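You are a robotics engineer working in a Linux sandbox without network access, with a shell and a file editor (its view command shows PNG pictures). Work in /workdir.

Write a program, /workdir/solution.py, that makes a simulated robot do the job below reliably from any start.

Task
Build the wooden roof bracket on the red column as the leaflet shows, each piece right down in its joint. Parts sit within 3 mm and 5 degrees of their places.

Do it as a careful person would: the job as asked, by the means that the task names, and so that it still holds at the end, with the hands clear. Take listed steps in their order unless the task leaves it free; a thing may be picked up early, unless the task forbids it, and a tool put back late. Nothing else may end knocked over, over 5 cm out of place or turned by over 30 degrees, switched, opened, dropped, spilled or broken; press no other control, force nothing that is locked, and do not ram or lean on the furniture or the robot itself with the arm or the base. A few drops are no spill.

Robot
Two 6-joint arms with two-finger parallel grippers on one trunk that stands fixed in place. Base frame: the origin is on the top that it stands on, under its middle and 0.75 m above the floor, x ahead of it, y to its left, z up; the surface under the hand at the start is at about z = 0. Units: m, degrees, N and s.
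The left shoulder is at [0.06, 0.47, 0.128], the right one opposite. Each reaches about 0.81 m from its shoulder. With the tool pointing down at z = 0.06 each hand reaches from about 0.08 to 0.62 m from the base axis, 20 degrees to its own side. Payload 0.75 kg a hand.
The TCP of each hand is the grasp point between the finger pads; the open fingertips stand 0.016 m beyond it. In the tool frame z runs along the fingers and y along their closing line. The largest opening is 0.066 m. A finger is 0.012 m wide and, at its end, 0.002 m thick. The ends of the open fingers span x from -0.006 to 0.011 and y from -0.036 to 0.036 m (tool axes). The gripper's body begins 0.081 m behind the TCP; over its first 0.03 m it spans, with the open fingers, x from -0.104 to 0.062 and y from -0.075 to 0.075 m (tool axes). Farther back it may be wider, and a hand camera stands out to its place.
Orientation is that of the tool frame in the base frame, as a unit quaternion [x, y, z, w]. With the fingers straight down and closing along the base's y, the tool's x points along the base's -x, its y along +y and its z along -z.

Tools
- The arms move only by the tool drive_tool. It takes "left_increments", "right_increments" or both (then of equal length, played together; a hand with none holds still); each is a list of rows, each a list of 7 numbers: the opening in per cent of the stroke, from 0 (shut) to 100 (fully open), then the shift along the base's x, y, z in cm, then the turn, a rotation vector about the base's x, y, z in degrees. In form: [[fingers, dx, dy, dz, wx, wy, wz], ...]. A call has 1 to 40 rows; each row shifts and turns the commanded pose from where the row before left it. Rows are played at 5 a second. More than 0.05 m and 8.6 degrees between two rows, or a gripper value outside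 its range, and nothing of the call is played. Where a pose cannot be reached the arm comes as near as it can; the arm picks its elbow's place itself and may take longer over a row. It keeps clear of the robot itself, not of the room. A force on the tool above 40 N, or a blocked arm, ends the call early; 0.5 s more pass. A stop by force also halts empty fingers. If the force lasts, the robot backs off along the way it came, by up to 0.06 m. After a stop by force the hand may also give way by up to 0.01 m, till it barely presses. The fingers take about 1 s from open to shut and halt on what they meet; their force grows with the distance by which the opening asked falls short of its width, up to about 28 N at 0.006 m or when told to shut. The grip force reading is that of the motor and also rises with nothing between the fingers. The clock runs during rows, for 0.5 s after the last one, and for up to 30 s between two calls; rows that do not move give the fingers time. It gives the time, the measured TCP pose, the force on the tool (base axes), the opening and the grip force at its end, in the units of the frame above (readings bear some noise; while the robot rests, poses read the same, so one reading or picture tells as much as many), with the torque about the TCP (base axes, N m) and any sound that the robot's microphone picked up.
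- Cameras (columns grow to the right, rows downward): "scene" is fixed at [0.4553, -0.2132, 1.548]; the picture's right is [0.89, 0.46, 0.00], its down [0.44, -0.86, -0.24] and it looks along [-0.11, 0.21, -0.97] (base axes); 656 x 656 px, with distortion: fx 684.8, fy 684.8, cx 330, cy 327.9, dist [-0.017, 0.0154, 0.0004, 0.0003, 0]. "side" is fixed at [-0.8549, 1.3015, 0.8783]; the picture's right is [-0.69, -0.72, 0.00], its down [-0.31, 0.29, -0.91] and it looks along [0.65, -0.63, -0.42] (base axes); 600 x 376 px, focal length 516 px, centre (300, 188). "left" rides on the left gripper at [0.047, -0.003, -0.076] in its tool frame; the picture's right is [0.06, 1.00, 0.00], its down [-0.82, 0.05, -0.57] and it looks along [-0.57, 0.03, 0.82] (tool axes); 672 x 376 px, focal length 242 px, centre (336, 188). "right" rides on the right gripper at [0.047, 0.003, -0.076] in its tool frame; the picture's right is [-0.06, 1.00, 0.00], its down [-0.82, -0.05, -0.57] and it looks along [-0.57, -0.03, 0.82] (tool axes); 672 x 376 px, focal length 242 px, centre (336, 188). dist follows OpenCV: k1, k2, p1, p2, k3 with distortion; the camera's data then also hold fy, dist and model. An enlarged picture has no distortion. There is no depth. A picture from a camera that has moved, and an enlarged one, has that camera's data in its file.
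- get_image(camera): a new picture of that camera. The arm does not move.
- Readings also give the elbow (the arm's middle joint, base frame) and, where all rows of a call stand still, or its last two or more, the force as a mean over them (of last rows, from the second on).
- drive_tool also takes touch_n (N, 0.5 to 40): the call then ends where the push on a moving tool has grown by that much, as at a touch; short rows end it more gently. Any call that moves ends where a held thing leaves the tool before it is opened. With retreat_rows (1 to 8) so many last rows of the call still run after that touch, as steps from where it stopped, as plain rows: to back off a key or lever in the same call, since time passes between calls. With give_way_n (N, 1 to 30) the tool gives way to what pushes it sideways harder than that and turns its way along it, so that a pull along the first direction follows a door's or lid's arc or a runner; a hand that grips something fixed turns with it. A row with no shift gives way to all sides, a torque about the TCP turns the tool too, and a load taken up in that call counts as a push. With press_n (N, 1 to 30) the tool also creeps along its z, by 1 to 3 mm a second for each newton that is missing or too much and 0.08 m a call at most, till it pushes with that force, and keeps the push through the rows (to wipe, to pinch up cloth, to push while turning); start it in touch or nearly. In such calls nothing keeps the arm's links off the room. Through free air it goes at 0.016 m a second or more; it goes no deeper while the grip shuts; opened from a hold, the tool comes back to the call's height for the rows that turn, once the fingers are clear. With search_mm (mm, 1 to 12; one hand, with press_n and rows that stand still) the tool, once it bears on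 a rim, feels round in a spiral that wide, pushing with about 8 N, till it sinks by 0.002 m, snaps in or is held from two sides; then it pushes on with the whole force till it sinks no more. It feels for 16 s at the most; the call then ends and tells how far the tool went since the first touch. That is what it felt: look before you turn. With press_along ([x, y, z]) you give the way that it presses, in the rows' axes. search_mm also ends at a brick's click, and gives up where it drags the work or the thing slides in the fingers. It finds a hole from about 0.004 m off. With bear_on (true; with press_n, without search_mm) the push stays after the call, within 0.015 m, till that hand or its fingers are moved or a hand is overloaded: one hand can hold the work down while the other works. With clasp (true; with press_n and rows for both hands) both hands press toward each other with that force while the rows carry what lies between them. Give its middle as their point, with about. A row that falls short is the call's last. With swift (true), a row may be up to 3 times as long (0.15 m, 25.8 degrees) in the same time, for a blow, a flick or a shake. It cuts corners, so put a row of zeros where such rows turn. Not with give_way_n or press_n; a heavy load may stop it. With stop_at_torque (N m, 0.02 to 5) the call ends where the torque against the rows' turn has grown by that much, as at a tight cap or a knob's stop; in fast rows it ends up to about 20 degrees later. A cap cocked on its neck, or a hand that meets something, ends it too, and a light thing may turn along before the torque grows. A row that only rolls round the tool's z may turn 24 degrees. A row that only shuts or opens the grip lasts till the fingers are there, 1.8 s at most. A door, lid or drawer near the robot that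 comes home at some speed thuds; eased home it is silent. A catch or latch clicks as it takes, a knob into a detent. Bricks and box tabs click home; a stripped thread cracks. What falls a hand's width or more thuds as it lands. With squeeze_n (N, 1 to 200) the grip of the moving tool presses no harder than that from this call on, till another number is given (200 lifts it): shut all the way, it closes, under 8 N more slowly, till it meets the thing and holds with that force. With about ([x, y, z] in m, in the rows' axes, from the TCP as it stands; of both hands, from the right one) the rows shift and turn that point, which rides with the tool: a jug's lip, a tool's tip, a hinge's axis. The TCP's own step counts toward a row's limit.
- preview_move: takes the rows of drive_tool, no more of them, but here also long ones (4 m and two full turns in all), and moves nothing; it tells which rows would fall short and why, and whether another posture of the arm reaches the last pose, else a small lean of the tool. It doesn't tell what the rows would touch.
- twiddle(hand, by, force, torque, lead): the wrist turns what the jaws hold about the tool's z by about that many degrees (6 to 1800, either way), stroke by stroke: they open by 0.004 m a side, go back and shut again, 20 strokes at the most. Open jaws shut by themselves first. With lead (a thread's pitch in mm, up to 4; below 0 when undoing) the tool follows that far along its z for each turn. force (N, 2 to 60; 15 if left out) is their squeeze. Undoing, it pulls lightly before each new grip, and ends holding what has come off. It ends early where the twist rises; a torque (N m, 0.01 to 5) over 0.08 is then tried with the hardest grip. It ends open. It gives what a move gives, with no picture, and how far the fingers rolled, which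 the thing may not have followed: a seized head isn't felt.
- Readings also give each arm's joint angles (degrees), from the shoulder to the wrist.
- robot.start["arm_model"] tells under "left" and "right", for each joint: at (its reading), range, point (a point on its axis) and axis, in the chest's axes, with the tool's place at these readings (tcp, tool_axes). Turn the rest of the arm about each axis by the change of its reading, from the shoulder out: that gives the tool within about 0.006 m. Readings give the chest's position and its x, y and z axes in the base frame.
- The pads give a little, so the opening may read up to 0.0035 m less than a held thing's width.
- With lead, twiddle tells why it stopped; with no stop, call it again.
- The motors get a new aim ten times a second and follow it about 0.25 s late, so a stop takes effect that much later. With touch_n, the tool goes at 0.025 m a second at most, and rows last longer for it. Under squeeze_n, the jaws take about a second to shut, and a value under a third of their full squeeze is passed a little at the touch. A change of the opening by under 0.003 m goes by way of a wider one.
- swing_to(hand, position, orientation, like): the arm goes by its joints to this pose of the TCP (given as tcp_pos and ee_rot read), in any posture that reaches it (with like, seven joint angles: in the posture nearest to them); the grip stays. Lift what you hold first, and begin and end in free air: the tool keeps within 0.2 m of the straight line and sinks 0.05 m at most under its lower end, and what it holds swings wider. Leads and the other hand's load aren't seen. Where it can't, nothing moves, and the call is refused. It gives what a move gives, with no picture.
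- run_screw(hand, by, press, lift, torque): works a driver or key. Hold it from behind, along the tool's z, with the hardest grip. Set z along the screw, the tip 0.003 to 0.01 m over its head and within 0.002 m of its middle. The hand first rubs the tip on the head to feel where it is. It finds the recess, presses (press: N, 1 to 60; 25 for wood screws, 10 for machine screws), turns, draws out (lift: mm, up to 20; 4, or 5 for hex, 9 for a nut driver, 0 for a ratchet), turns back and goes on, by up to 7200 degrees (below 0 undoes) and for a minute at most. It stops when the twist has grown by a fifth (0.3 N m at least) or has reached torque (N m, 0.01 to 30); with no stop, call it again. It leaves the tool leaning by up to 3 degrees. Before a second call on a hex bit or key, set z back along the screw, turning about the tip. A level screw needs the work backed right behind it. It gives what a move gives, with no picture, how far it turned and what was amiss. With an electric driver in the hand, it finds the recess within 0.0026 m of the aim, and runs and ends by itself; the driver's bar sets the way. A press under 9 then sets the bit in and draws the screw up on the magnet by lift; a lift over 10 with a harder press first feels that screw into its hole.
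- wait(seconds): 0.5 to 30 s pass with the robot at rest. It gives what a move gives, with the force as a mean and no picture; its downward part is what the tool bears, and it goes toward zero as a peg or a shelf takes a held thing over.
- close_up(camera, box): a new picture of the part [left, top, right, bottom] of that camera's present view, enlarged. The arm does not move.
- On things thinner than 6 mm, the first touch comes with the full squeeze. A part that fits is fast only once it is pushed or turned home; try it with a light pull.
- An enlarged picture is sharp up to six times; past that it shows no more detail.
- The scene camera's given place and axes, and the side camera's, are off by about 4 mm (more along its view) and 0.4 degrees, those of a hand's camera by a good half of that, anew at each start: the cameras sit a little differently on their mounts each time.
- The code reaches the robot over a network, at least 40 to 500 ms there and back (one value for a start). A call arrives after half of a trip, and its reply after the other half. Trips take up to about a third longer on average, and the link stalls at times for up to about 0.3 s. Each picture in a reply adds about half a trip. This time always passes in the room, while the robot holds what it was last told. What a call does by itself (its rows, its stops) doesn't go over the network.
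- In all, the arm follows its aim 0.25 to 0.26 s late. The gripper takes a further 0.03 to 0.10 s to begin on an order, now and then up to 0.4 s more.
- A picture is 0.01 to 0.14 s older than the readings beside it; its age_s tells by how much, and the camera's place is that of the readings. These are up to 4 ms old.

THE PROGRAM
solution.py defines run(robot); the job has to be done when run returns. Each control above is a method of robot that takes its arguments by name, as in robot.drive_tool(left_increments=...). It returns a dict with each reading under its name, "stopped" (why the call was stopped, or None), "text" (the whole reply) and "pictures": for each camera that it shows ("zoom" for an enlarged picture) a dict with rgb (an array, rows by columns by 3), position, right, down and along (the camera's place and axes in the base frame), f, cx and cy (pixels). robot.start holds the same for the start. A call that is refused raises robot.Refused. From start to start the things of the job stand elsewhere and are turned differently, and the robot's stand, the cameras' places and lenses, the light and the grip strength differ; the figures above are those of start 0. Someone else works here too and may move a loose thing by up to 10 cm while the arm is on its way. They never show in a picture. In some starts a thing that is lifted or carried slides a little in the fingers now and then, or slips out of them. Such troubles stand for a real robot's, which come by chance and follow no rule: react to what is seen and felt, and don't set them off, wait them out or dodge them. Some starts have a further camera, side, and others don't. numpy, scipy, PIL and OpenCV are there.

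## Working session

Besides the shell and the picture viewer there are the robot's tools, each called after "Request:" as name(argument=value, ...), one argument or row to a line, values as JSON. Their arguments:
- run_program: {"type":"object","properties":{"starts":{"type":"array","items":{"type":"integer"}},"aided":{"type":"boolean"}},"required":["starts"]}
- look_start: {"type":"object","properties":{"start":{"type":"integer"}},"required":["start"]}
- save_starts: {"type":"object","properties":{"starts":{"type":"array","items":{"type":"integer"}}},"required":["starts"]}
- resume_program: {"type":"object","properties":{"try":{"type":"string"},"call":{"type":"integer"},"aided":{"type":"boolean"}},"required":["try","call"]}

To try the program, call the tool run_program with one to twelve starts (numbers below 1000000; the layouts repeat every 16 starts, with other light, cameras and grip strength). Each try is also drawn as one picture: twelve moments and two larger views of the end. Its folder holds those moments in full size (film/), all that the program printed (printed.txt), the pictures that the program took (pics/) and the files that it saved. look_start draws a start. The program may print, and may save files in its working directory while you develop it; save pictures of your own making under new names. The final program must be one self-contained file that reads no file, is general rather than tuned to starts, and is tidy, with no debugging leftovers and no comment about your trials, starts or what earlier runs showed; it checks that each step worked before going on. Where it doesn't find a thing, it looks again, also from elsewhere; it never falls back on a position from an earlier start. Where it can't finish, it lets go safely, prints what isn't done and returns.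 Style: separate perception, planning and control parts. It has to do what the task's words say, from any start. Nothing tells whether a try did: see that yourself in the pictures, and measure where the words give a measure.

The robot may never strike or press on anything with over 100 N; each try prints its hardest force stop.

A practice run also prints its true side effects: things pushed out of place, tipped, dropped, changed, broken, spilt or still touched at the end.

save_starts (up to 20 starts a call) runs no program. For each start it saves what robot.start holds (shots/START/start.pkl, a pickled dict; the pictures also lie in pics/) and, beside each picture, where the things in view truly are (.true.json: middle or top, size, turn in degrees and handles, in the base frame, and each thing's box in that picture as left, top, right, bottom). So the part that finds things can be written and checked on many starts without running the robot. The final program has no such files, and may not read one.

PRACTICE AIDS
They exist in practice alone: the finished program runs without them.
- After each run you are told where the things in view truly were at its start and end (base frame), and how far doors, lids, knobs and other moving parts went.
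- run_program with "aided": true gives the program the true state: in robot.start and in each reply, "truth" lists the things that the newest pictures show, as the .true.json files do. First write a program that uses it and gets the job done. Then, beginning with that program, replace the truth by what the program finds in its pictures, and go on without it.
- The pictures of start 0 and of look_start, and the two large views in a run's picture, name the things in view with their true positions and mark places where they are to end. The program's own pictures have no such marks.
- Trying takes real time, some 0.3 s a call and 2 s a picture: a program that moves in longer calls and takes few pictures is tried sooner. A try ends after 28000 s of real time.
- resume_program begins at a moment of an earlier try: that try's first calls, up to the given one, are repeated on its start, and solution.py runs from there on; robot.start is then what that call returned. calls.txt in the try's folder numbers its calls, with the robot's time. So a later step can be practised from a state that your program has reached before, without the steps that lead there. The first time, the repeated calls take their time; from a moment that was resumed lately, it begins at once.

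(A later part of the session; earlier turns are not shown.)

```bash
cd /workdir; cat $(ls -d runs/* | tail -1)/printed.txt
```

```text
/workdir/runs/004_start0 2
0.49s t=0.8 [100, 0, 0, 0, 0, 0, 0] 1 [0.3481, 0.3707, 0.3144] [0.0, 1.0, 0.003, -0.005] [19.1, -7.8, 0.0, 82.1, -0.1, 106.4, 19.0] [-3.4, 1.6, -2.1] [] None
t: 0.8
left_tcp_pos: [0.3481, 0.3707, 0.3144]
left_ee_rot: [0.0, 1.0, 0.003, -0.005]
left_force: [-3.4, 1.6, -2.1]
left_mean force: [-2.24, 0.88, -2.01]
left_ft_torque: [-0.07, -0.16, -0.01]
left_grip_width: 0.0662
left_grasp_force: 0.2
left_joint angles: [19.1, -7.8, 0.0, 82.1, -0.1, 106.4, 19.0]
left_elbow: [0.0771, 0.465, 0.432]
right_tcp_pos: [0.3954, -0.47, 0.2031]
right_ee_rot: [0.0, 1.0, -0.001, -0.007]
right_force: [4.3, 0.1, 2.6]
right_mean force: [4.05, -0.04, 2.47]
right_ft_torque: [0.0, 0.34, -0.02]
right_grip_width: 0.0659
right_grasp_force: 0.0
right_joint angles: [0.1, -3.8, 0.0, 99.2, -0.1, 85.4, 0.0]
right_elbow: [0.1009, -0.4691, 0.4316]
left joints allow a turn about the tool's z of: [190.0, -150.0]
chest position: [-0.0001, 0.0002, 0.128]
chest axes: [[1.0, 0.0, 0.0], [0.0, 1.0, 0.0], [0.0, 0.0, 1.0]]
dict_keys(['stopped', 'text', 't', 'left_tcp_pos', 'left_ee_rot', 'left_force', 'left_mean force', 'left_ft_torque', 'left_grip_width', 'left_grasp_force', 'left_joint angles', 'left_elbow', 'right_tcp_pos', 'right_ee_rot', 'right_force', 'right_mean force', 'right_ft_torque', 'right_grip_width', 'right_grasp_force', 'right_joint angles', 'right_elbow', "left joints allow a turn about the tool's z of", 'chest position', 'chest axes', 'truth', 'pictures'])
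0.40s t=1.5 [100, 0, 0, 0, 0, 0, 0] 1 [0.3481, 0.3707, 0.3144] [0.0, 1.0, 0.003, -0.005] [19.1, -7.8, 0.0, 82.1, -0.1, 106.4, 19.0] [-2.3, 0.4, -1.6] [] None
0.86s t=3.1 [100, 0, 0, -2, 0, 0, 0] 5 [0.3484, 0.371, 0.2125] [0.0, 1.0, 0.005, -0.011] [19.0, -9.2, 0.0, 103.3, -0.1, 87.4, 18.9] [9.8, -3.1, 3.5] [] None
0.41s t=3.8 [100, 0, 0, 0, 0, 0, 0] 1 [0.3482, 0.371, 0.212] [0.0, 1.0, 0.005, -0.011] [19.0, -9.3, 0.0, 103.5, -0.1, 87.2, 18.9] [11.2, -4.0, 3.8] [] None
0.42s t=4.6 [100, 0.1, 0, 0, 0, 0, 0] 1 [0.3482, 0.3711, 0.212] [0.0, 1.0, 0.005, -0.011] [19.0, -9.3, 0.0, 103.5, -0.1, 87.2, 18.9] [4.4, -1.5, 0.4] [] None
0.39s t=5.3 [100, 0.1, 0, 0, 0, 0, 0] 1 [0.3482, 0.3711, 0.2121] [0.0, 1.0, 0.005, -0.011] [19.0, -9.3, 0.0, 103.5, -0.1, 87.2, 18.9] [2.4, -0.2, -1.6] [] None
1.22s t=6.1 [100, 0.1, 0, 0, 0, 0, 0] 1 [0.3484, 0.371, 0.2122] [0.0, 1.0, 0.004, -0.01] [19.0, -9.3, 0.0, 103.5, -0.1, 87.2, 18.9] [0.1, -0.2, -1.5] [] None
0.43s t=6.9 [100, 0.1, 0, 0, 0, 0, 0] 1 [0.3488, 0.3712, 0.2125] [0.0, 1.0, 0.004, -0.01] [19.0, -9.3, 0.0, 103.4, -0.1, 87.2, 18.9] [-4.9, 1.7, -3.5] [] None
0.42s t=7.6 [100, 0.1, 0, 0, 0, 0, 0] 1 [0.3492, 0.371, 0.2133] [0.0, 1.0, 0.004, -0.009] [18.9, -9.3, 0.0, 103.3, -0.1, 87.2, 18.9] [-6.3, 2.4, -2.4] [] None
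0.46s t=8.4 [100, 0.1, 0, 0, 0, 0, 0] 1 [0.3498, 0.3713, 0.2132] [0.0, 1.0, 0.004, -0.009] [18.9, -9.2, 0.0, 103.2, -0.1, 87.1, 18.8] [-7.7, 3.0, -3.0] [] None
0.62s t=9.1 [100, -0.1, 0, 0, 0, 0, 0] 1 [0.35, 0.3712, 0.2133] [0.0, 1.0, 0.003, -0.009] [18.9, -9.2, 0.0, 103.2, -0.1, 87.1, 18.8] [-4.3, 2.4, -2.0] [] None
0.56s t=9.9 [100, -0.1, 0, 0, 0, 0, 0] 1 [0.35, 0.3712, 0.2133] [0.0, 1.0, 0.003, -0.008] [18.9, -9.2, 0.0, 103.2, -0.1, 87.1, 18.8] [0.6, -0.7, 1.1] [] None
0.60s t=10.6 [100, -0.1, 0, 0, 0, 0, 0] 1 [0.35, 0.3712, 0.2133] [0.0, 1.0, 0.003, -0.008] [18.9, -9.2, 0.0, 103.2, -0.1, 87.1, 18.8] [3.5, -1.5, 1.2] [] None
1.14s t=11.4 [100, -0.1, 0, 0, 0, 0, 0] 1 [0.3498, 0.3707, 0.2133] [0.0, 1.0, 0.003, -0.008] [19.0, -9.2, 0.0, 103.2, -0.1, 87.1, 18.9] [6.4, -1.4, 2.4] [] None
0.63s t=12.1 [100, -0.1, 0, 0, 0, 0, 0] 1 [0.3496, 0.3708, 0.213] [0.0, 1.0, 0.004, -0.009] [19.0, -9.2, 0.0, 103.2, -0.1, 87.1, 18.9] [8.3, -2.4, 2.7] [] None
0.57s t=12.9 [100, -0.1, 0, 0, 0, 0, 0] 1 [0.3493, 0.3703, 0.2129] [0.0, 1.0, 0.004, -0.009] [19.1, -9.2, 0.0, 103.3, -0.1, 87.1, 19.0] [10.1, -2.6, 2.6] [] None
0.49s t=13.6 [100, -0.1, 0, 0, 0, 0, 0] 1 [0.3483, 0.3703, 0.2124] [0.0, 1.0, 0.004, -0.009] [19.1, -9.3, 0.0, 103.5, -0.1, 87.1, 19.0] [9.5, -4.0, 3.2] [] None
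0.51s t=14.4 [100, -0.1, 0, 0, 0, 0, 0] 1 [0.348, 0.3707, 0.213] [0.0, 1.0, 0.004, -0.009] [19.1, -9.5, 0.0, 103.5, -0.1, 87.1, 19.1] [9.8, -4.0, 3.1] [] None
0.47s t=15.1 [100, 0, 0.1, 0, 0, 0, 0] 1 [0.3462, 0.3714, 0.2125] [0.0, 1.0, 0.004, -0.01] [19.1, -9.8, 0.0, 103.9, -0.1, 87.1, 19.1] [10.1, -4.0, 3.5] [] None
0.53s t=15.9 [100, 0, 0.1, 0, 0, 0, 0] 1 [0.3461, 0.3714, 0.2125] [0.0, 1.0, 0.004, -0.01] [19.1, -9.8, 0.0, 103.9, -0.1, 87.1, 19.1] [6.5, -3.1, 1.0] [] None
1.20s t=16.6 [100, 0, 0.1, 0, 0, 0, 0] 1 [0.3454, 0.3719, 0.2122] [0.0, 1.0, 0.004, -0.01] [19.1, -9.8, 0.0, 104.1, -0.1, 87.1, 19.0] [10.0, -4.7, 4.0] [] None
0.64s t=17.4 [100, 0, 0.1, 0, 0, 0, 0] 1 [0.3457, 0.3734, 0.212] [0.001, 1.0, 0.004, -0.01] [18.8, -9.9, 0.0, 104.1, -0.1, 87.1, 18.6] [8.5, -4.2, 2.1] [] None
0.57s t=18.1 [100, 0, 0.1, 0, 0, 0, 0] 1 [0.3466, 0.3747, 0.212] [0.0, 1.0, 0.004, -0.01] [18.5, -9.9, 0.0, 104.1, -0.1, 87.1, 18.4] [8.3, -3.4, 1.4] [] None
0.60s t=18.9 [100, 0, 0.1, 0, 0, 0, 0] 1 [0.3465, 0.3758, 0.2122] [0.0, 1.0, 0.004, -0.01] [18.2, -9.9, 0.0, 104.1, -0.1, 87.1, 18.2] [8.1, -2.7, 1.6] [] None
0.65s t=19.6 [100, 0, -0.1, 0, 0, 0, 0] 1 [0.3464, 0.3759, 0.2126] [0.0, 1.0, 0.004, -0.01] [18.2, -10.0, 0.0, 104.1, -0.1, 87.1, 18.2] [7.1, -3.0, 2.6] [] None
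0.63s t=20.4 [100, 0, -0.1, 0, 0, 0, 0] 1 [0.3462, 0.3757, 0.2126] [0.0, 1.0, 0.004, -0.01] [18.3, -10.0, 0.0, 104.1, -0.1, 87.1, 18.3] [7.1, -1.3, 2.1] [] None
0.65s t=21.2 [100, 0, -0.1, 0, 0, 0, 0] 1 [0.3458, 0.3747, 0.2124] [0.0, 1.0, 0.004, -0.01] [18.5, -10.0, 0.0, 104.1, -0.1, 87.1, 18.5] [4.3, 0.1, 1.5] [] None
1.21s t=21.9 [100, 0, -0.1, 0, 0, 0, 0] 1 [0.3457, 0.3746, 0.2125] [0.0, 1.0, 0.004, -0.01] [18.5, -10.0, 0.0, 104.2, -0.1, 87.1, 18.5] [5.3, 0.5, 0.3] [] None
0.48s t=22.7 [100, 0, -0.1, 0, 0, 0, 0] 1 [0.3454, 0.3731, 0.2123] [0.0, 1.0, 0.004, -0.01] [18.8, -10.0, 0.0, 104.2, -0.1, 87.1, 18.8] [4.8, 0.2, 1.3] [] None
0.52s t=23.4 [100, 0, -0.1, 0, 0, 0, 0] 1 [0.3451, 0.3721, 0.2126] [0.0, 1.0, 0.004, -0.01] [19.0, -10.0, 0.0, 104.2, -0.1, 87.1, 19.0] [1.4, -0.1, -0.7] [] None
0.72s t=24.2 [100, 0, -0.1, 0, 0, 0, 0] 1 [0.3449, 0.3716, 0.2126] [0.0, 1.0, 0.004, -0.01] [19.1, -10.0, 0.0, 104.2, -0.1, 87.1, 19.1] [1.3, 0.1, -0.6] [] None
0.52s t=24.9 [100, 0, -0.1, 0, 0, 0, 0] 1 [0.3444, 0.3705, 0.2126] [0.0, 1.0, 0.004, -0.01] [19.4, -10.0, 0.0, 104.1, -0.1, 87.1, 19.3] [-1.2, 1.4, -1.1] [] None
0.44s t=25.7 [100, 0, 0, 0.2, 0, 0, 0] 1 [0.3448, 0.3705, 0.2135] [0.0, 1.0, 0.004, -0.009] [19.4, -10.0, 0.0, 104.0, -0.1, 87.2, 19.3] [-3.8, 1.3, -5.4] [] None
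0.45s t=26.4 [100, 0, 0, 0.2, 0, 0, 0] 1 [0.3445, 0.3701, 0.2151] [0.0, 1.0, 0.004, -0.01] [19.5, -10.0, 0.0, 103.7, -0.1, 87.6, 19.4] [-2.2, 1.7, -5.5] [] None
1.37s t=27.2 [100, 0, 0, 0.2, 0, 0, 0] 1 [0.3448, 0.3698, 0.2179] [0.0, 1.0, 0.004, -0.009] [19.5, -10.0, 0.0, 103.1, -0.1, 88.1, 19.4] [-3.6, 1.7, -6.5] [] None
0.42s t=27.9 [100, 0, 0, 0.2, 0, 0, 0] 1 [0.3443, 0.3699, 0.2192] [0.0, 1.0, 0.004, -0.01] [19.5, -10.0, 0.0, 102.9, -0.1, 88.5, 19.4] [-3.8, 1.4, -5.8] [] None
0.40s t=28.7 [100, 0, 0, 0.2, 0, 0, 0] 1 [0.3448, 0.3698, 0.2215] [0.0, 1.0, 0.004, -0.009] [19.5, -10.0, 0.0, 102.4, -0.1, 88.8, 19.4] [-3.2, 1.5, -6.1] [] None
0.42s t=29.4 [100, 0, 0, 0.2, 0, 0, 0] 1 [0.3445, 0.3697, 0.2236] [0.0, 1.0, 0.004, -0.009] [19.5, -10.0, 0.0, 102.1, -0.1, 89.2, 19.4] [-2.7, 0.8, -5.8] [] None
0.45s t=30.2 [100, 0, 0, 0.2, 0, 0, 0] 1 [0.3447, 0.3697, 0.2253] [0.0, 1.0, 0.004, -0.009] [19.5, -10.1, 0.0, 101.8, -0.1, 89.6, 19.4] [-2.4, 1.2, -5.7] [] None
0.44s t=31.0 [100, 0, 0, 0.2, 0, 0, 0] 1 [0.3446, 0.3697, 0.2266] [0.0, 1.0, 0.004, -0.01] [19.5, -10.1, 0.0, 101.5, -0.1, 89.9, 19.4] [-2.6, 1.8, -6.0] [] None
0.38s t=31.7 [100, 0, 0, -0.2, 0, 0, 0] 1 [0.3446, 0.3698, 0.2268] [0.0, 1.0, 0.004, -0.01] [19.5, -10.1, 0.0, 101.4, -0.1, 89.9, 19.4] [1.8, -1.1, -1.0] [] None
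1.15s t=32.5 [100, 0, 0, -0.2, 0, 0, 0] 1 [0.3454, 0.3695, 0.2267] [0.0, 1.0, 0.003, -0.008] [19.5, -10.1, 0.0, 101.4, -0.1, 89.6, 19.4] [5.0, -2.3, 4.8] [] None
0.38s t=33.2 [100, 0, 0, -0.2, 0, 0, 0] 1 [0.3456, 0.3695, 0.2247] [0.0, 1.0, 0.003, -0.007] [19.5, -10.1, 0.0, 101.9, -0.1, 89.1, 19.4] [5.8, -1.9, 4.2] [] None
0.40s t=34.0 [100, 0, 0, -0.2, 0, 0, 0] 1 [0.3448, 0.3696, 0.2217] [0.0, 1.0, 0.004, -0.009] [19.5, -10.1, 0.0, 102.4, -0.1, 88.8, 19.4] [7.4, -1.6, 4.3] [] None
0.39s t=34.7 [100, 0, 0, -0.2, 0, 0, 0] 1 [0.3452, 0.3697, 0.2208] [0.0, 1.0, 0.003, -0.008] [19.5, -10.1, 0.0, 102.6, -0.1, 88.5, 19.4] [6.2, -2.3, 3.5] [] None
0.39s t=35.5 [100, 0, 0, -0.2, 0, 0, 0] 1 [0.3454, 0.3694, 0.2194] [0.0, 1.0, 0.003, -0.007] [19.5, -10.1, 0.0, 102.9, -0.1, 88.1, 19.4] [4.5, -1.8, 5.0] [] None
0.37s t=36.2 [100, 0, 0, -0.2, 0, 0, 0] 1 [0.346, 0.3696, 0.2184] [0.0, 1.0, 0.003, -0.006] [19.5, -10.1, 0.0, 103.1, -0.1, 87.8, 19.4] [4.3, -1.5, 4.9] [] None
0.37s t=37.0 [100, 0, 0, -0.2, 0, 0, 0] 1 [0.3455, 0.3694, 0.2164] [0.0, 1.0, 0.003, -0.006] [19.5, -10.1, 0.0, 103.5, -0.1, 87.4, 19.4] [5.3, -1.0, 4.6] [] None
t: 47.5
left_tcp_pos: [0.345, 0.3695, 0.2155]
left_ee_rot: [0.001, 1.0, 0.004, -0.007]
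left_force: [2.5, -0.4, 2.7]
left_mean force: [3.33, -0.78, 2.93]
left_ft_torque: [0.07, 0.16, -0.01]
left_grip_width: 0.0662
left_grasp_force: 0.0
left_joint angles: [19.5, -10.1, 0.0, 103.7, -0.1, 87.3, 19.4]
left_elbow: [0.0684, 0.4668, 0.4337]
right_tcp_pos: [0.3948, -0.4698, 0.2028]
right_ee_rot: [-0.001, 1.0, -0.002, -0.006]
right_force: [0.5, -0.9, 0.2]
right_mean force: [0.54, -0.07, 0.02]
right_ft_torque: [0.01, 0.02, 0.03]
right_grip_width: 0.0659
right_grasp_force: 0.1
right_joint angles: [0.1, -3.9, 0.0, 99.5, -0.2, 85.3, 0.0]
right_elbow: [0.0986, -0.469, 0.4317]
chest position: [-0.0001, 0.0002, 0.128]
chest axes: [[1.0, 0.0, 0.0], [0.0, 1.0, 0.0], [0.0, 0.0, 1.0]]
1.1534676551818848 dict_keys(['stopped', 'text', 'taken', 'truth', 'pictures']) taken
0.514756441116333 dict_keys(['stopped', 'text', '2.49 times; it has an f, cx and cy of its own', 'truth', 'pictures']) 2.49 times; it has an f, cx and cy of its own (376, 672, 3)
1.095407485961914 dict_keys(['stopped', 'text', 'taken', 'truth', 'pictures']) taken
0.2125377655029297 dict_keys(['stopped', 'text', 'left hand would fall short', 'truth', 'pictures']) left hand would fall short: row 1 (row 1: the arm is stretched; short by 0.25 m and 0.0 degrees; no clear posture reaches the last pose from here)
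```

```bash
mkdir -p /workdir/dev; cd /workdir; cat > dev/base.py <<'EOF'
import numpy as np, pickle, time, cv2
from scipy.spatial.transform import Rotation as Rot
def rx(a): c,s=np.cos(a),np.sin(a); return np.array([[1,0,0],[0,c,-s],[0,s,c]])
def ry(a): c,s=np.cos(a),np.sin(a); return np.array([[c,0,s],[0,1,0],[-s,0,c]])
def rz(a): c,s=np.cos(a),np.sin(a); return np.array([[c,-s,0],[s,c,0],[0,0,1]])
def pose(R=np.eye(3),p=(0,0,0)):
    T=np.eye(4); T[:3,:3]=R; T[:3,3]=p; return T
def inv(T): return pose(T[:3,:3].T,-T[:3,:3].T@T[:3,3])
def rotvec(R): return Rot.from_matrix(R).as_rotvec()
def rotmat(v): return Rot.from_rotvec(v).as_matrix()
rad=np.radians; deg=np.degrees
DOWN=np.diag([-1.,1,-1])
def tool(p,yaw=0,lean=0): return pose(rz(rad(yaw))@ry(rad(-lean))@DOWN,p)
class Kin:
    def __init__(s,start,side):
        m=start['arm_model'][side]; P=np.array(m['point'])
        s.S=P[1]+np.array([0,0,start['chest position'][2]])
        s.L=[np.linalg.norm(P[3]-P[1]),np.linalg.norm(P[5]-P[3]),np.linalg.norm(np.array(m['tcp'])-P[5])]
        s.off=rad(11.3)
    def fk(s,q):
        R1=rz(q[0]); E=s.S+R1@ry(q[1]+s.off)[:,2]*s.L[0]
        R3=R1@ry(q[1]+q[2]); W=E+R3[:,2]*s.L[1]
        R=R3@rz(q[3])@ry(q[4])@rz(q[5])
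        return pose(R,W+R[:,2]*s.L[2])
    def ik(s,T):
        W=T[:3,3]-T[:3,2]*s.L[2]-s.S; d=np.linalg.norm(W)
        if d>=s.L[0]+s.L[1]: return None
        a1=np.arctan2(W[1],W[0]); r=np.hypot(W[0],W[1]); el=np.arctan2(r,W[2])
        u=el-np.arccos((s.L[0]**2+d*d-s.L[1]**2)/(2*s.L[0]*d)); f=el+np.arccos((s.L[1]**2+d*d-s.L[0]**2)/(2*s.L[1]*d))
        M=(rz(a1)@ry(f)).T@T[:3,:3]
        return np.array([a1,u-s.off,f-u+s.off,np.arctan2(M[1,2],M[0,2]),np.arccos(np.clip(M[2,2],-1,1)),np.arctan2(M[2,1],-M[2,0])])
class Arm:
    def __init__(s,robot,side):
        s.robot,s.side=robot,side; s.kin=Kin(robot.start,side); s.read(robot.start); s.cmd=s.T.copy(); s.grip=100; s.log=[]
    def read(s,r):
        s.r=r; s.T=pose(Rot.from_quat(r[s.side+'_ee_rot']).as_matrix(),r[s.side+'_tcp_pos']); s.width=r[s.side+'_grip_width']
    def play(s,poses,grip=None,**k):
        if grip is not None: s.grip=grip
        rows=[]
        for T in poses:
            rows.append([float(s.grip),*((T[:3,3]-s.cmd[:3,3])*100).tolist(),*deg(rotvec(T[:3,:3]@s.cmd[:3,:3].T)).tolist()]); s.cmd=T.copy()
        for i in range(0,len(rows),40):
            r=s.robot.drive_tool(**{s.side+'_increments':rows[i:i+40]},**k); s.read(r)
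            if r['stopped']: print('STOP',r['stopped'])
        s.log.append(dict(cmd=s.cmd.copy(),T=s.T.copy(),t=r['t'],q=r[s.side+'_joint angles'],F=r[s.side+'_force'],M=r[s.side+'_ft_torque'],n=len(rows)))
        return r
    def line(s,T,step=0.03,astep=7,grip=None,hold=0,**k):
        A=s.cmd; d=T[:3,3]-A[:3,3]; w=rotvec(T[:3,:3]@A[:3,:3].T)
        n=max(1,int(np.ceil(max(np.linalg.norm(d)/step,deg(np.linalg.norm(w))/astep))))
        return s.play([pose(rotmat(w*i/n)@A[:3,:3],A[:3,3]+d*i/n) for i in range(1,n+1)]+[T]*hold,grip,**k)
    def go(s,T,grip=None):
        a=s.kin.ik(s.cmd); b=s.kin.ik(T); assert b is not None
        n=1
        while True:
            P=[s.kin.fk(a+(b-a)*i/n) for i in range(n+1)]
            if all(np.linalg.norm(p[:3,3]-q[:3,3])<0.04 and deg(np.linalg.norm(rotvec(p[:3,:3]@q[:3,:3].T)))<8 for p,q in zip(P,P[1:])): break
            n+=1
        return s.play(P[1:],grip)
EOF
cat > solution.py <<'EOF'
import sys; sys.path.insert(0,'/workdir/dev')
from base import *
def run(robot):
    L=Arm(robot,'left'); R=Arm(robot,'right')
    pics=[]
    def snap(A,name,boxes=()):
        p=robot.get_image(camera=A.side)['pictures'][A.side]; pics.append((name,A.side,A.T.copy(),A.width,p))
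        for b in boxes:
            p=robot.close_up(camera=A.side,box=b)['pictures']['zoom']; pics.append((name+'z',A.side,A.T.copy(),A.width,p))
    Z=[[224,60,448,185]]
    # large block, small block
    for nm,c,yaw in [('small',(0.324,-0.384,0.01),-44),('large',(0.597,-0.267,0.017),28)]:
        for dy in ([0,45,90] if nm=='small' else [0,-40]):
            R.go(tool((c[0],c[1],0.16),yaw+dy)); R.line(tool((c[0],c[1],c[2]+0.05),yaw+dy)); snap(R,nm,[[224,90,448,215]])
        R.line(tool((c[0],c[1],0.2),yaw+dy))
    L.go(tool((0.341,0.118,0.2),-45)); L.line(tool((0.341,0.118,0.14),-45)); snap(L,'col',[[224,90,448,215]])
    L.line(tool((0.341,0.118,0.14),0)); snap(L,'col',[[224,90,448,215]])
    L.line(tool((0.341,0.118,0.2),0))
    L.go(tool((0.337,0.46,0.15),-9)); L.line(tool((0.337,0.46,0.07),-9)); snap(L,'sga',[[168,40,504,228]])
    L.line(tool((0.337,0.46,0.08),81)); snap(L,'sga',[[168,40,504,228]])
    L.line(tool((0.337,0.40,0.08),81,30)); snap(L,'sga',[[168,40,504,228]])
    L.line(tool((0.337,0.46,0.15),0))
    for g in (100,50,25,0):
        L.line(L.cmd,grip=g,hold=3); snap(L,'fing%d'%g,[[224,90,448,215]])
    pickle.dump(pics,open('pics.pkl','wb'))
EOF
```

```text
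(no output)
```

Request:
run_program(
  starts=[0],
)

```text
start 0: the program crashed; ended at 12 s after 13 calls; force stops 0; side effects: none; picture: runs/005_start0/film.png
truly, at the start (base frame, m): model column middle [0.341, 0.118, 0.047], turned -89.0 degrees; large block middle [0.597, -0.267, 0.017], turned -62.0 degrees; short green arm middle [0.337, 0.46, 0.018], turned 171.0 degrees; short blue arm middle [0.463, 0.146, 0.014], turned 93.0 degrees; small block middle [0.446, -0.214, 0.014], turned -179.0 degrees; small block middle [0.175, -0.175, 0.01], turned -100.0 degrees; small block middle [0.24, -0.269, 0.014], turned 109.0 degrees; small block middle [0.275, -0.002, 0.01], turned -119.0 degrees; long green arm middle [0.338, 0.36, 0.018], turned -1.0 degrees; long blue arm middle [0.411, 0.62, 0.014], turned 179.0 degrees; small block middle [0.065, -0.271, 0.01], turned -74.0 degrees; small block middle [0.362, -0.116, 0.014], turned 115.0 degrees; small block middle [0.166, 0.131, 0.01], turned 30.0 degrees; small block middle [0.324, -0.384, 0.01], turned -44.0 degrees; green beam middle [0.336, 0.268, 0.015], turned -1.0 degrees; blue beam middle [0.339, 0.406, 0.015], turned -1.0 degrees
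truly, at the end (base frame, m): model column middle [0.341, 0.118, 0.047], turned -89.0 degrees; large block middle [0.597, -0.267, 0.017], turned -62.0 degrees; short green arm middle [0.337, 0.46, 0.018], turned 171.0 degrees; short blue arm middle [0.463, 0.146, 0.014], turned 93.0 degrees; small block middle [0.446, -0.214, 0.014], turned -179.0 degrees; small block middle [0.175, -0.175, 0.01], turned -100.0 degrees; small block middle [0.24, -0.269, 0.014], turned 109.0 degrees; small block middle [0.275, -0.002, 0.01], turned -119.0 degrees; long green arm middle [0.338, 0.36, 0.018], turned -1.0 degrees; long blue arm middle [0.411, 0.62, 0.014], turned 179.0 degrees; small block middle [0.065, -0.271, 0.01], turned -74.0 degrees; small block middle [0.362, -0.116, 0.014], turned 115.0 degrees; small block middle [0.166, 0.131, 0.01], turned 30.0 degrees; small block middle [0.324, -0.384, 0.01], turned -44.0 degrees; green beam middle [0.336, 0.268, 0.015], turned -1.0 degrees; blue beam middle [0.339, 0.406, 0.015], turned -1.0 degrees
Traceback (most recent call last):
  File "solution.py", line 14, in run
    R.go(tool((c[0],c[1],0.16),yaw+dy)); R.line(tool((c[0],c[1],c[2]+0.05),yaw+dy)); snap(R,nm,[[224,90,448,215]])
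    ~~~~^^^^^^^^^^^^^^^^^^^^^^^^^^^^^^^
  File "/workdir/dev/base.py", line 52, in go
    a=s.kin.ik(s.cmd); b=s.kin.ik(T); assert b is not None
                                             ^^^^^^^^^^^^^
AssertionError
```

```bash
cd /workdir; python3 - <<'EOF'
s=open('solution.py').read()
s=s.replace("R.go(tool((c[0],c[1],0.16),yaw+dy)); R.line(tool((c[0],c[1],c[2]+0.05),yaw+dy))","le=0 if nm=='small' else 15; R.go(tool((c[0],c[1],0.12),yaw+dy,le)); R.line(tool((c[0],c[1],c[2]+0.05),yaw+dy,le))")
s=s.replace("R.line(tool((c[0],c[1],0.2),yaw+dy))","R.line(tool((c[0],c[1],0.13),yaw+dy,le))")
open('solution.py','w').write(s)
EOF
```

```text
(no output)
```

Request:
run_program(
  starts=[0],
  aided=true,
)

```text
start 0: the program ran to its end; ended at 43 s after 53 calls; force stops 0; side effects: none; picture: runs/006_start0/film.png
truly, at the start (base frame, m): model column middle [0.341, 0.118, 0.047], turned -89.0 degrees; large block middle [0.597, -0.267, 0.017], turned -62.0 degrees; short green arm middle [0.337, 0.46, 0.018], turned 171.0 degrees; short blue arm middle [0.463, 0.146, 0.014], turned 93.0 degrees; small block middle [0.446, -0.214, 0.014], turned -179.0 degrees; small block middle [0.175, -0.175, 0.01], turned -100.0 degrees; small block middle [0.24, -0.269, 0.014], turned 109.0 degrees; small block middle [0.275, -0.002, 0.01], turned -119.0 degrees; long green arm middle [0.338, 0.36, 0.018], turned -1.0 degrees; long blue arm middle [0.411, 0.62, 0.014], turned 179.0 degrees; small block middle [0.065, -0.271, 0.01], turned -74.0 degrees; small block middle [0.362, -0.116, 0.014], turned 115.0 degrees; small block middle [0.166, 0.131, 0.01], turned 30.0 degrees; small block middle [0.324, -0.384, 0.01], turned -44.0 degrees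; green beam middle [0.336, 0.268, 0.015], turned -1.0 degrees; blue beam middle [0.339, 0.406, 0.015], turned -1.0 degrees
truly, at the end (base frame, m): model column middle [0.375, 0.047, 0.047], turned -88.0 degrees; large block middle [0.597, -0.267, 0.017], turned -62.0 degrees; short green arm middle [0.337, 0.46, 0.018], turned 171.0 degrees; short blue arm middle [0.463, 0.146, 0.014], turned 93.0 degrees; small block middle [0.446, -0.214, 0.014], turned -179.0 degrees; small block middle [0.175, -0.175, 0.01], turned -100.0 degrees; small block middle [0.24, -0.269, 0.014], turned 109.0 degrees; small block middle [0.275, -0.002, 0.01], turned -119.0 degrees; long green arm middle [0.338, 0.36, 0.018], turned -1.0 degrees; long blue arm middle [0.411, 0.62, 0.014], turned 179.0 degrees; small block middle [0.065, -0.271, 0.01], turned -74.0 degrees; small block middle [0.362, -0.116, 0.014], turned 115.0 degrees; small block middle [0.166, 0.131, 0.01], turned 30.0 degrees; small block middle [0.324, -0.384, 0.01], turned -44.0 degrees; green beam middle [0.336, 0.268, 0.015], turned -1.0 degrees; blue beam middle [0.339, 0.406, 0.015], turned -1.0 degrees
```

```bash
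cd /workdir; cat > dev/sheet.py <<'EOF'
import sys,cv2,numpy as np
def sheet(ims,cols,out,scale=1):
    h=max(i.shape[0] for i in ims); w=max(i.shape[1] for i in ims)
    ims=[cv2.copyMakeBorder(i,0,h-i.shape[0],0,w-i.shape[1],0) for i in ims]
    while len(ims)%cols: ims.append(np.zeros_like(ims[0]))
    m=np.vstack([np.hstack(ims[i:i+cols]) for i in range(0,len(ims),cols)])
    if scale!=1: m=cv2.resize(m,None,fx=scale,fy=scale,interpolation=cv2.INTER_AREA)
    cv2.imwrite(out,m[...,::-1])
EOF
python3 -c "
import sys; sys.path.insert(0,'dev')
from sheet import *; import pickle
P=pickle.load(open('runs/006_start0/pics.pkl','rb'))
print([(i,p[0]) for i,p in enumerate(P)])
sheet([p[4]['rgb'] for p in P[:8]],2,'/tmp/a.png')
sheet([p[4]['rgb'] for p in P[10:20]],2,'/tmp/b.png',0.85)
sheet([p[4]['rgb'] for p in P[20:]],2,'/tmp/c.png',0.7)
"
```

```text
[(0, 'small'), (1, 'smallz'), (2, 'small'), (3, 'smallz'), (4, 'small'), (5, 'smallz'), (6, 'large'), (7, 'largez'), (8, 'large'), (9, 'largez'), (10, 'col'), (11, 'colz'), (12, 'col'), (13, 'colz'), (14, 'sga'), (15, 'sgaz'), (16, 'sga'), (17, 'sgaz'), (18, 'sga'), (19, 'sgaz'), (20, 'fing100'), (21, 'fing100z'), (22, 'fing50'), (23, 'fing50z'), (24, 'fing25'), (25, 'fing25z'), (26, 'fing0'), (27, 'fing0z')]
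```

View /tmp/a.png

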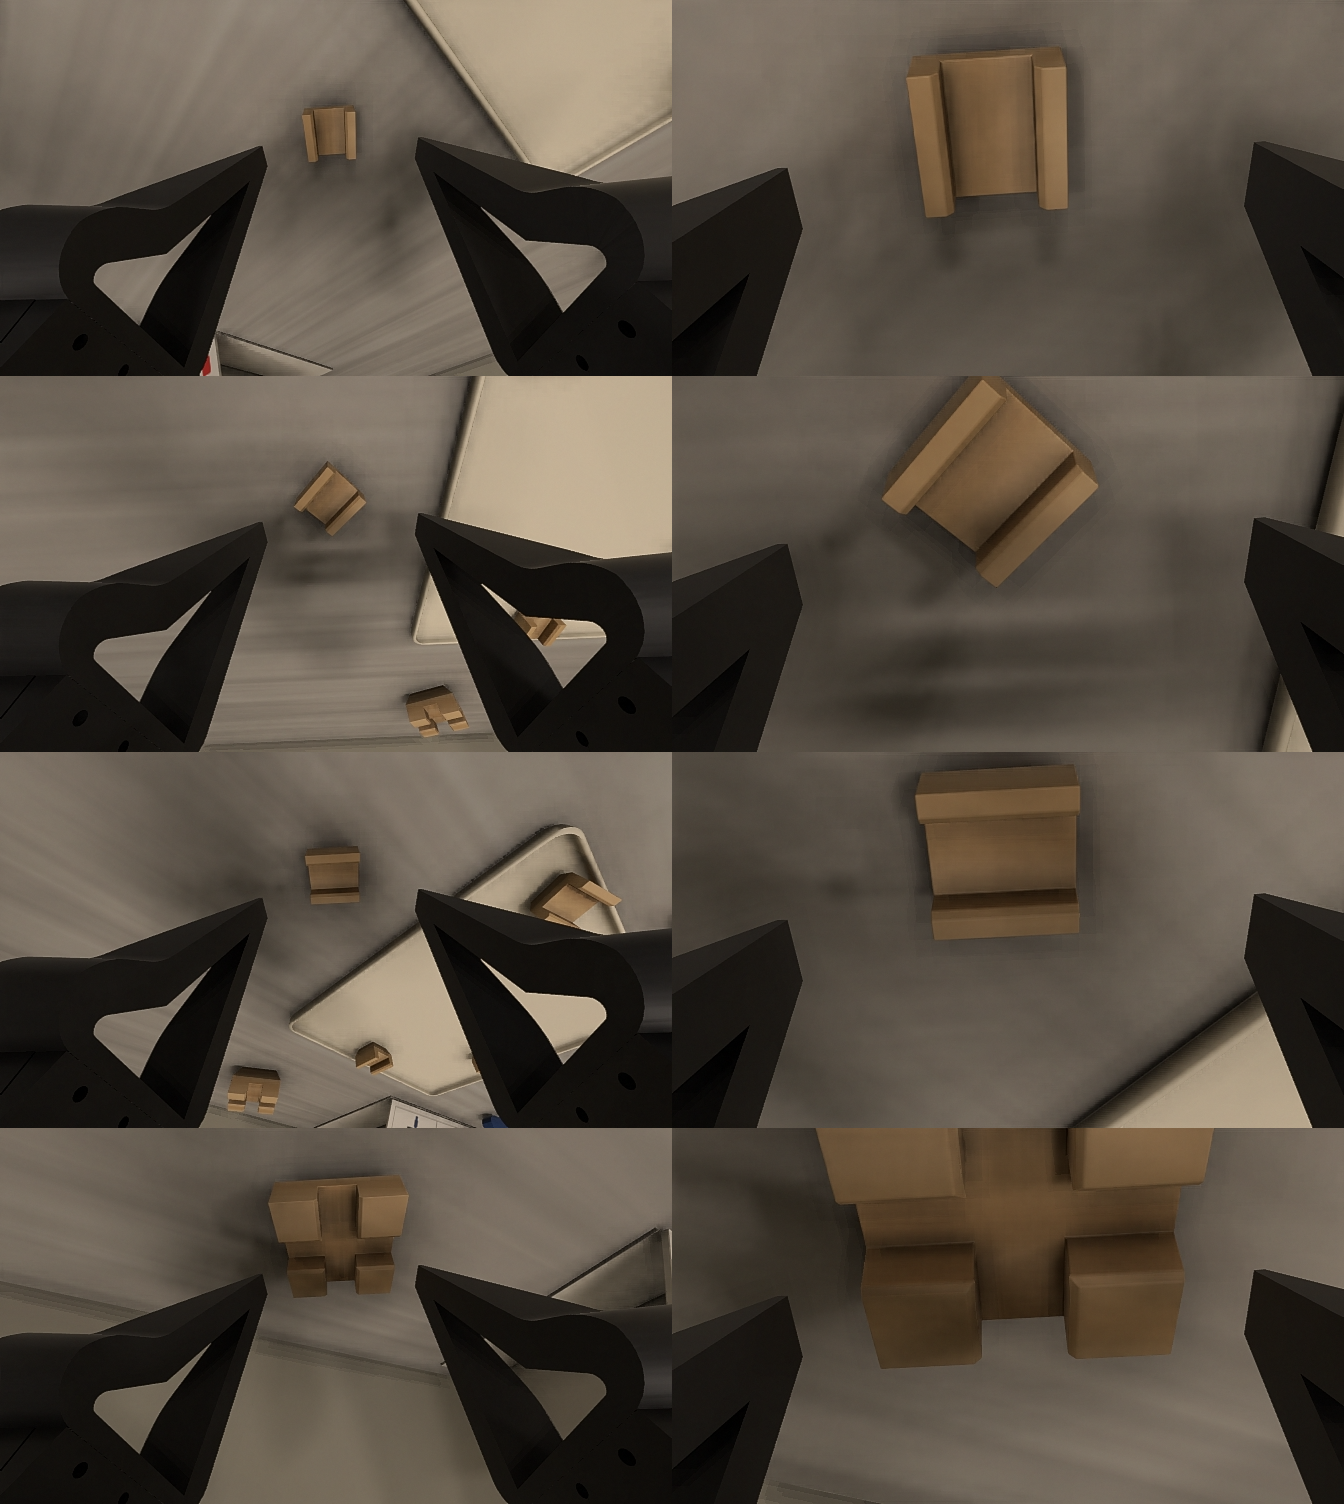

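View /tmp/b.png

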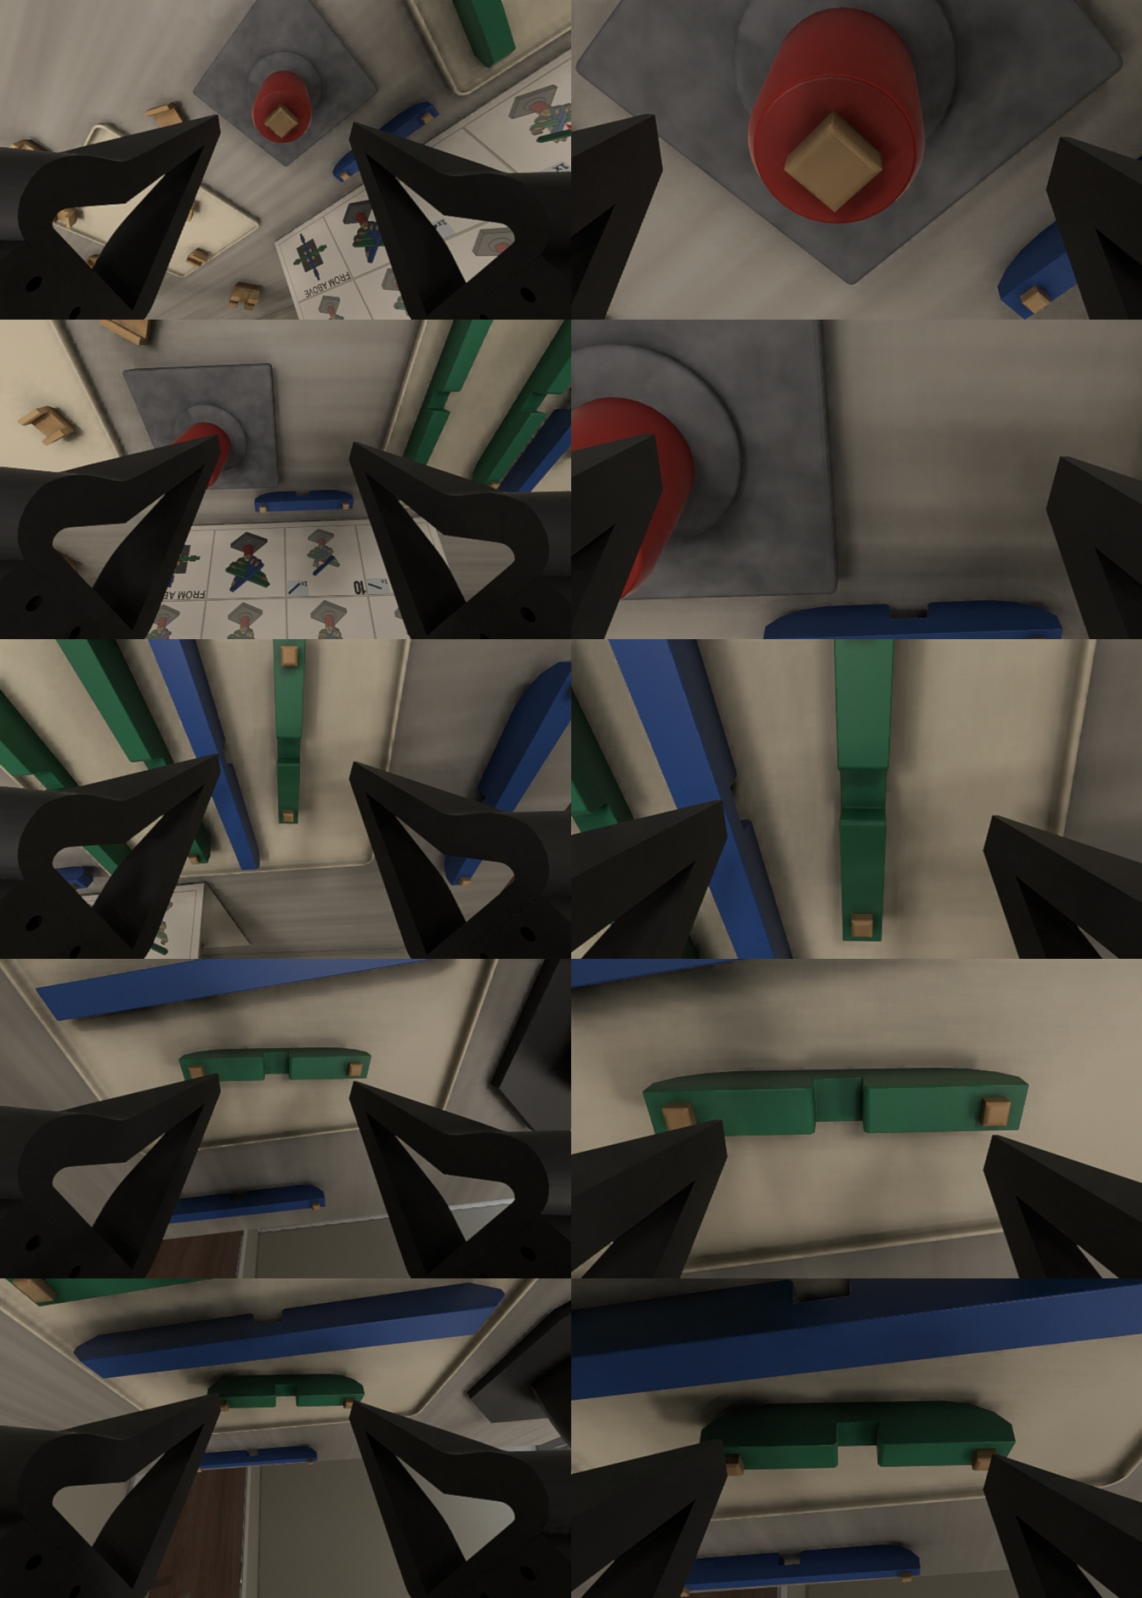

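View /tmp/c.png

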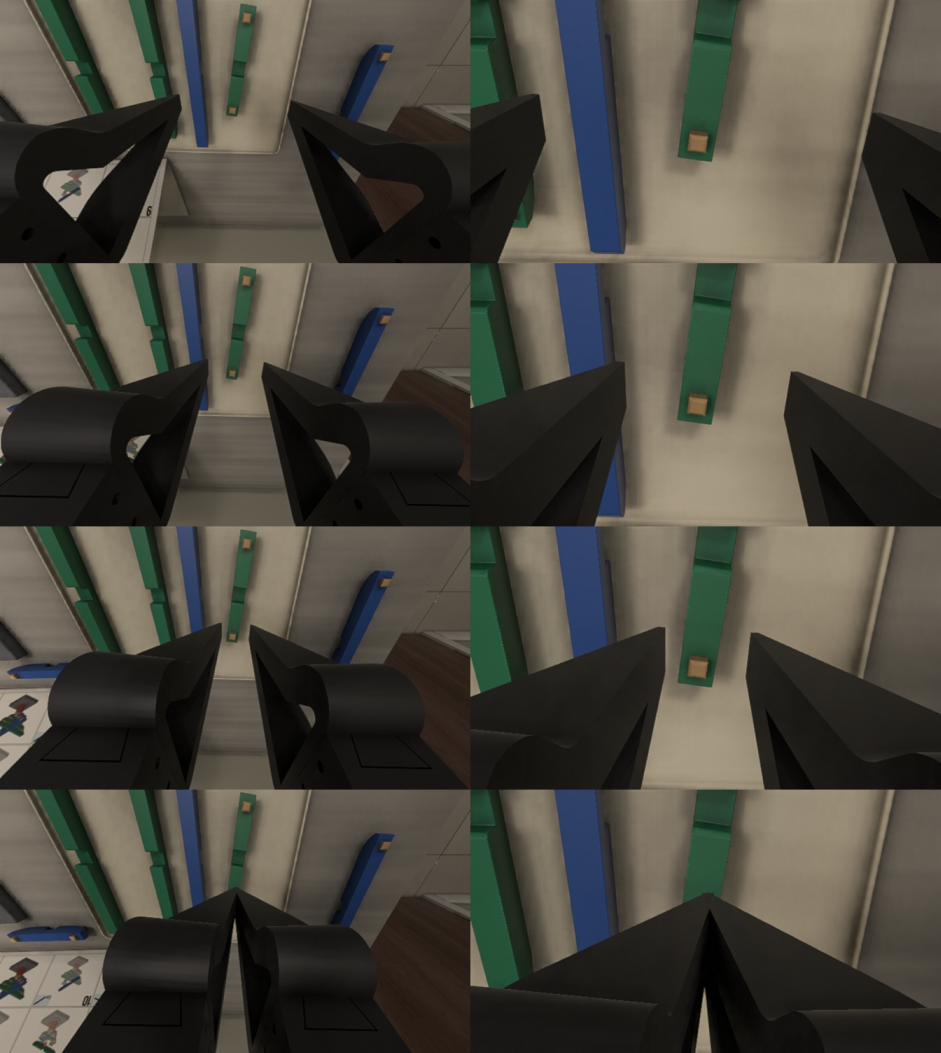

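```bash
cd /workdir; cat > solution.py <<'EOF'
import sys; sys.path.insert(0,'/workdir/dev')
from base import *
def run(robot):
    L=Arm(robot,'left'); R=Arm(robot,'right')
    pics=[]
    def proj(p,X):
        d=X-p['position']; return np.array([d@p['right'],d@p['down']])/(d@p['along'])*p['f']+[p['cx'],p['cy']]
    def snap(A,name,boxes=()):
        p=robot.get_image(camera=A.side)['pictures'][A.side]; pics.append((name,A.side,A.T.copy(),A.width,p))
        for b in boxes:
            p=robot.close_up(camera=A.side,box=b)['pictures']['zoom']; pics.append((name+'z',A.side,A.T.copy(),A.width,p))
    def look(A,name,X,half,col):
        p=robot.get_image(camera=A.side)['pictures'][A.side]; pics.append((name,A.side,A.T.copy(),A.width,p))
        u=proj(p,X); rgb=p['rgb'].astype(float)+1
        ch=rgb/rgb.sum(2,keepdims=True)
        m={'w':(ch[...,0]-ch[...,2]>0.17),'g':(ch[...,1]>0.42),'b':(ch[...,2]>0.42)}[col]&(rgb.sum(2)>40)
        yy,xx=np.nonzero(m); k=(abs(xx-u[0])<half+30)&(abs(yy-u[1])<50)
        if k.sum()>30: u=np.array([np.median(xx[k]),np.median(yy[k])])
        b=[int(np.clip(v,0,m_)) for v,m_ in zip([u[0]-half,u[1]-half*.56,u[0]+half,u[1]+half*.56],[672,376,672,376])]
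        p=robot.close_up(camera=A.side,box=b)['pictures']['zoom']; pics.append((name+'z',A.side,A.T.copy(),A.width,p))
    def show(H,V,name,c,yaw,lean,z,half,col,off=0):
        sg=1 if H is R else -1
        p=np.array(c)+off*np.array([np.cos(rad(yaw)),np.sin(rad(yaw)),0])
        H.go(tool((p[0],p[1],0.12),yaw,lean),100); H.line(tool((p[0],p[1],z+0.03),yaw,lean)); snap(H,name+'pre')
        H.line(tool((p[0],p[1],z),yaw,lean),step=0.01); snap(H,name+'at')
        H.line(H.cmd,grip=0,hold=2); print(name,H.width,H.r[H.side+'_grasp_force']); home=H.cmd.copy()
        H.line(tool((p[0],p[1],0.12),yaw,lean)); snap(H,name+'held',[[224,60,448,185]])
        X=np.array([0.25,-0.06*sg,0.27])
        V.go(tool(X+[0,0.075*sg,0.035],-90*sg,72),100)
        for dy in (0,90):
            H.go(tool(X,(90-dy)*sg,0)); look(V,name+'side',X-[0,0,0.008],half,col)
        H.go(tool(X,90*sg,45)); look(V,name+'obl',X,half,col)
        H.go(tool(X,90*sg,85)); look(V,name+'under',X,half,col)
        H.go(tool(X,90*sg,0))
        V.go(tool((0.3,0.35*sg,0.25)))
        H.go(tool((p[0],p[1],0.12),yaw,lean)); H.line(home); H.line(home,grip=70,hold=2); H.line(tool((p[0],p[1],0.13),yaw,lean))
    show(R,L,'small',(0.324,-0.384,0),-44,0,0.03,56,'w')
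    show(R,L,'large',(0.597,-0.267,0),28,15,0.04,84,'w')
    R.go(tool((0.3,-0.35,0.25)))
    pickle.dump(pics,open('pics.pkl','wb'))
EOF
```

```text
(no output)
```

Request:
run_program(
  starts=[0],
  aided=true,
)

```text
start 0: the program ran to its end; ended at 82 s after 57 calls; force stops 1, the hardest at 43 N; side effects: none; picture: runs/007_start0/film.png
truly, at the start (base frame, m): model column middle [0.341, 0.118, 0.047], turned -89.0 degrees; large block middle [0.597, -0.267, 0.017], turned -62.0 degrees; short green arm middle [0.337, 0.46, 0.018], turned 171.0 degrees; short blue arm middle [0.463, 0.146, 0.014], turned 93.0 degrees; small block middle [0.446, -0.214, 0.014], turned -179.0 degrees; small block middle [0.175, -0.175, 0.01], turned -100.0 degrees; small block middle [0.24, -0.269, 0.014], turned 109.0 degrees; small block middle [0.275, -0.002, 0.01], turned -119.0 degrees; long green arm middle [0.338, 0.36, 0.018], turned -1.0 degrees; long blue arm middle [0.411, 0.62, 0.014], turned 179.0 degrees; small block middle [0.065, -0.271, 0.01], turned -74.0 degrees; small block middle [0.362, -0.116, 0.014], turned 115.0 degrees; small block middle [0.166, 0.131, 0.01], turned 30.0 degrees; small block middle [0.324, -0.384, 0.01], turned -44.0 degrees; green beam middle [0.336, 0.268, 0.015], turned -1.0 degrees; blue beam middle [0.339, 0.406, 0.015], turned -1.0 degrees
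truly, at the end (base frame, m): model column middle [0.341, 0.118, 0.047], turned -89.0 degrees; large block middle [0.198, 0.066, 0.017], turned 179.0 degrees; short green arm middle [0.337, 0.46, 0.018], turned 171.0 degrees; short blue arm middle [0.475, 0.145, 0.008], turned 109.0 degrees; small block middle [0.446, -0.214, 0.014], turned -179.0 degrees; small block middle [0.175, -0.175, 0.01], turned -100.0 degrees; small block middle [0.24, -0.269, 0.014], turned 109.0 degrees; small block middle [0.297, 0.218, 0.01], turned 90.0 degrees; long green arm middle [0.338, 0.36, 0.018], turned -1.0 degrees; long blue arm middle [0.411, 0.62, 0.014], turned 179.0 degrees; small block middle [0.065, -0.271, 0.01], turned -74.0 degrees; small block middle [0.362, -0.116, 0.014], turned 115.0 degrees; small block middle [0.166, 0.131, 0.01], turned 30.0 degrees; small block middle [0.334, -0.39, 0.01], turned -40.0 degrees; green beam middle [0.336, 0.268, 0.015], turned -1.0 degrees; blue beam middle [0.339, 0.406, 0.015], turned -1.0 degrees
small 0.0271 27.7
large 0.0536 27.9
STOP stopped in row 1 (right hand): the held thing left the tool; the commanded pose is now the measured one
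STOP stopped in row 3 (right hand): the force on the tool passed its limit at 43 N (the readings are from after the stop); the commanded pose is now the measured one
```

```bash
cd /workdir; cat runs/007_start0/printed.txt; python3 -c "
import sys; sys.path.insert(0,'dev')
from sheet import *; import pickle
P=pickle.load(open('runs/007_start0/pics.pkl','rb'))
print([(i,p[0],p[4]['rgb'].shape) for i,p in enumerate(P)])
sheet([P[i][4]['rgb'] for i in (1,3,4,5,7,9,10,11)],2,'/tmp/a.png')
sheet([P[i+12][4]['rgb'] for i in (1,3,4,5,7,9,10,11)],2,'/tmp/b.png')
"
```

```text
small 0.0271 27.7
large 0.0536 27.9
STOP stopped in row 1 (right hand): the held thing left the tool; the commanded pose is now the measured one
STOP stopped in row 3 (right hand): the force on the tool passed its limit at 43 N (the readings are from after the stop); the commanded pose is now the measured one
[(0, 'smallpre', (376, 672, 3)), (1, 'smallat', (376, 672, 3)), (2, 'smallheld', (376, 672, 3)), (3, 'smallheldz', (376, 672, 3)), (4, 'smallside', (376, 672, 3)), (5, 'smallsidez', (376, 672, 3)), (6, 'smallside', (376, 672, 3)), (7, 'smallsidez', (376, 672, 3)), (8, 'smallobl', (376, 672, 3)), (9, 'smalloblz', (376, 672, 3)), (10, 'smallunder', (376, 672, 3)), (11, 'smallunderz', (376, 672, 3)), (12, 'largepre', (376, 672, 3)), (13, 'largeat', (376, 672, 3)), (14, 'largeheld', (376, 672, 3)), (15, 'largeheldz', (376, 672, 3)), (16, 'largeside', (376, 672, 3)), (17, 'largesidez', (376, 672, 3)), (18, 'largeside', (376, 672, 3)), (19, 'largesidez', (376, 672, 3)), (20, 'largeobl', (376, 672, 3)), (21, 'largeoblz', (376, 672, 3)), (22, 'largeunder', (376, 672, 3)), (23, 'largeunderz', (376, 672, 3))]
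```

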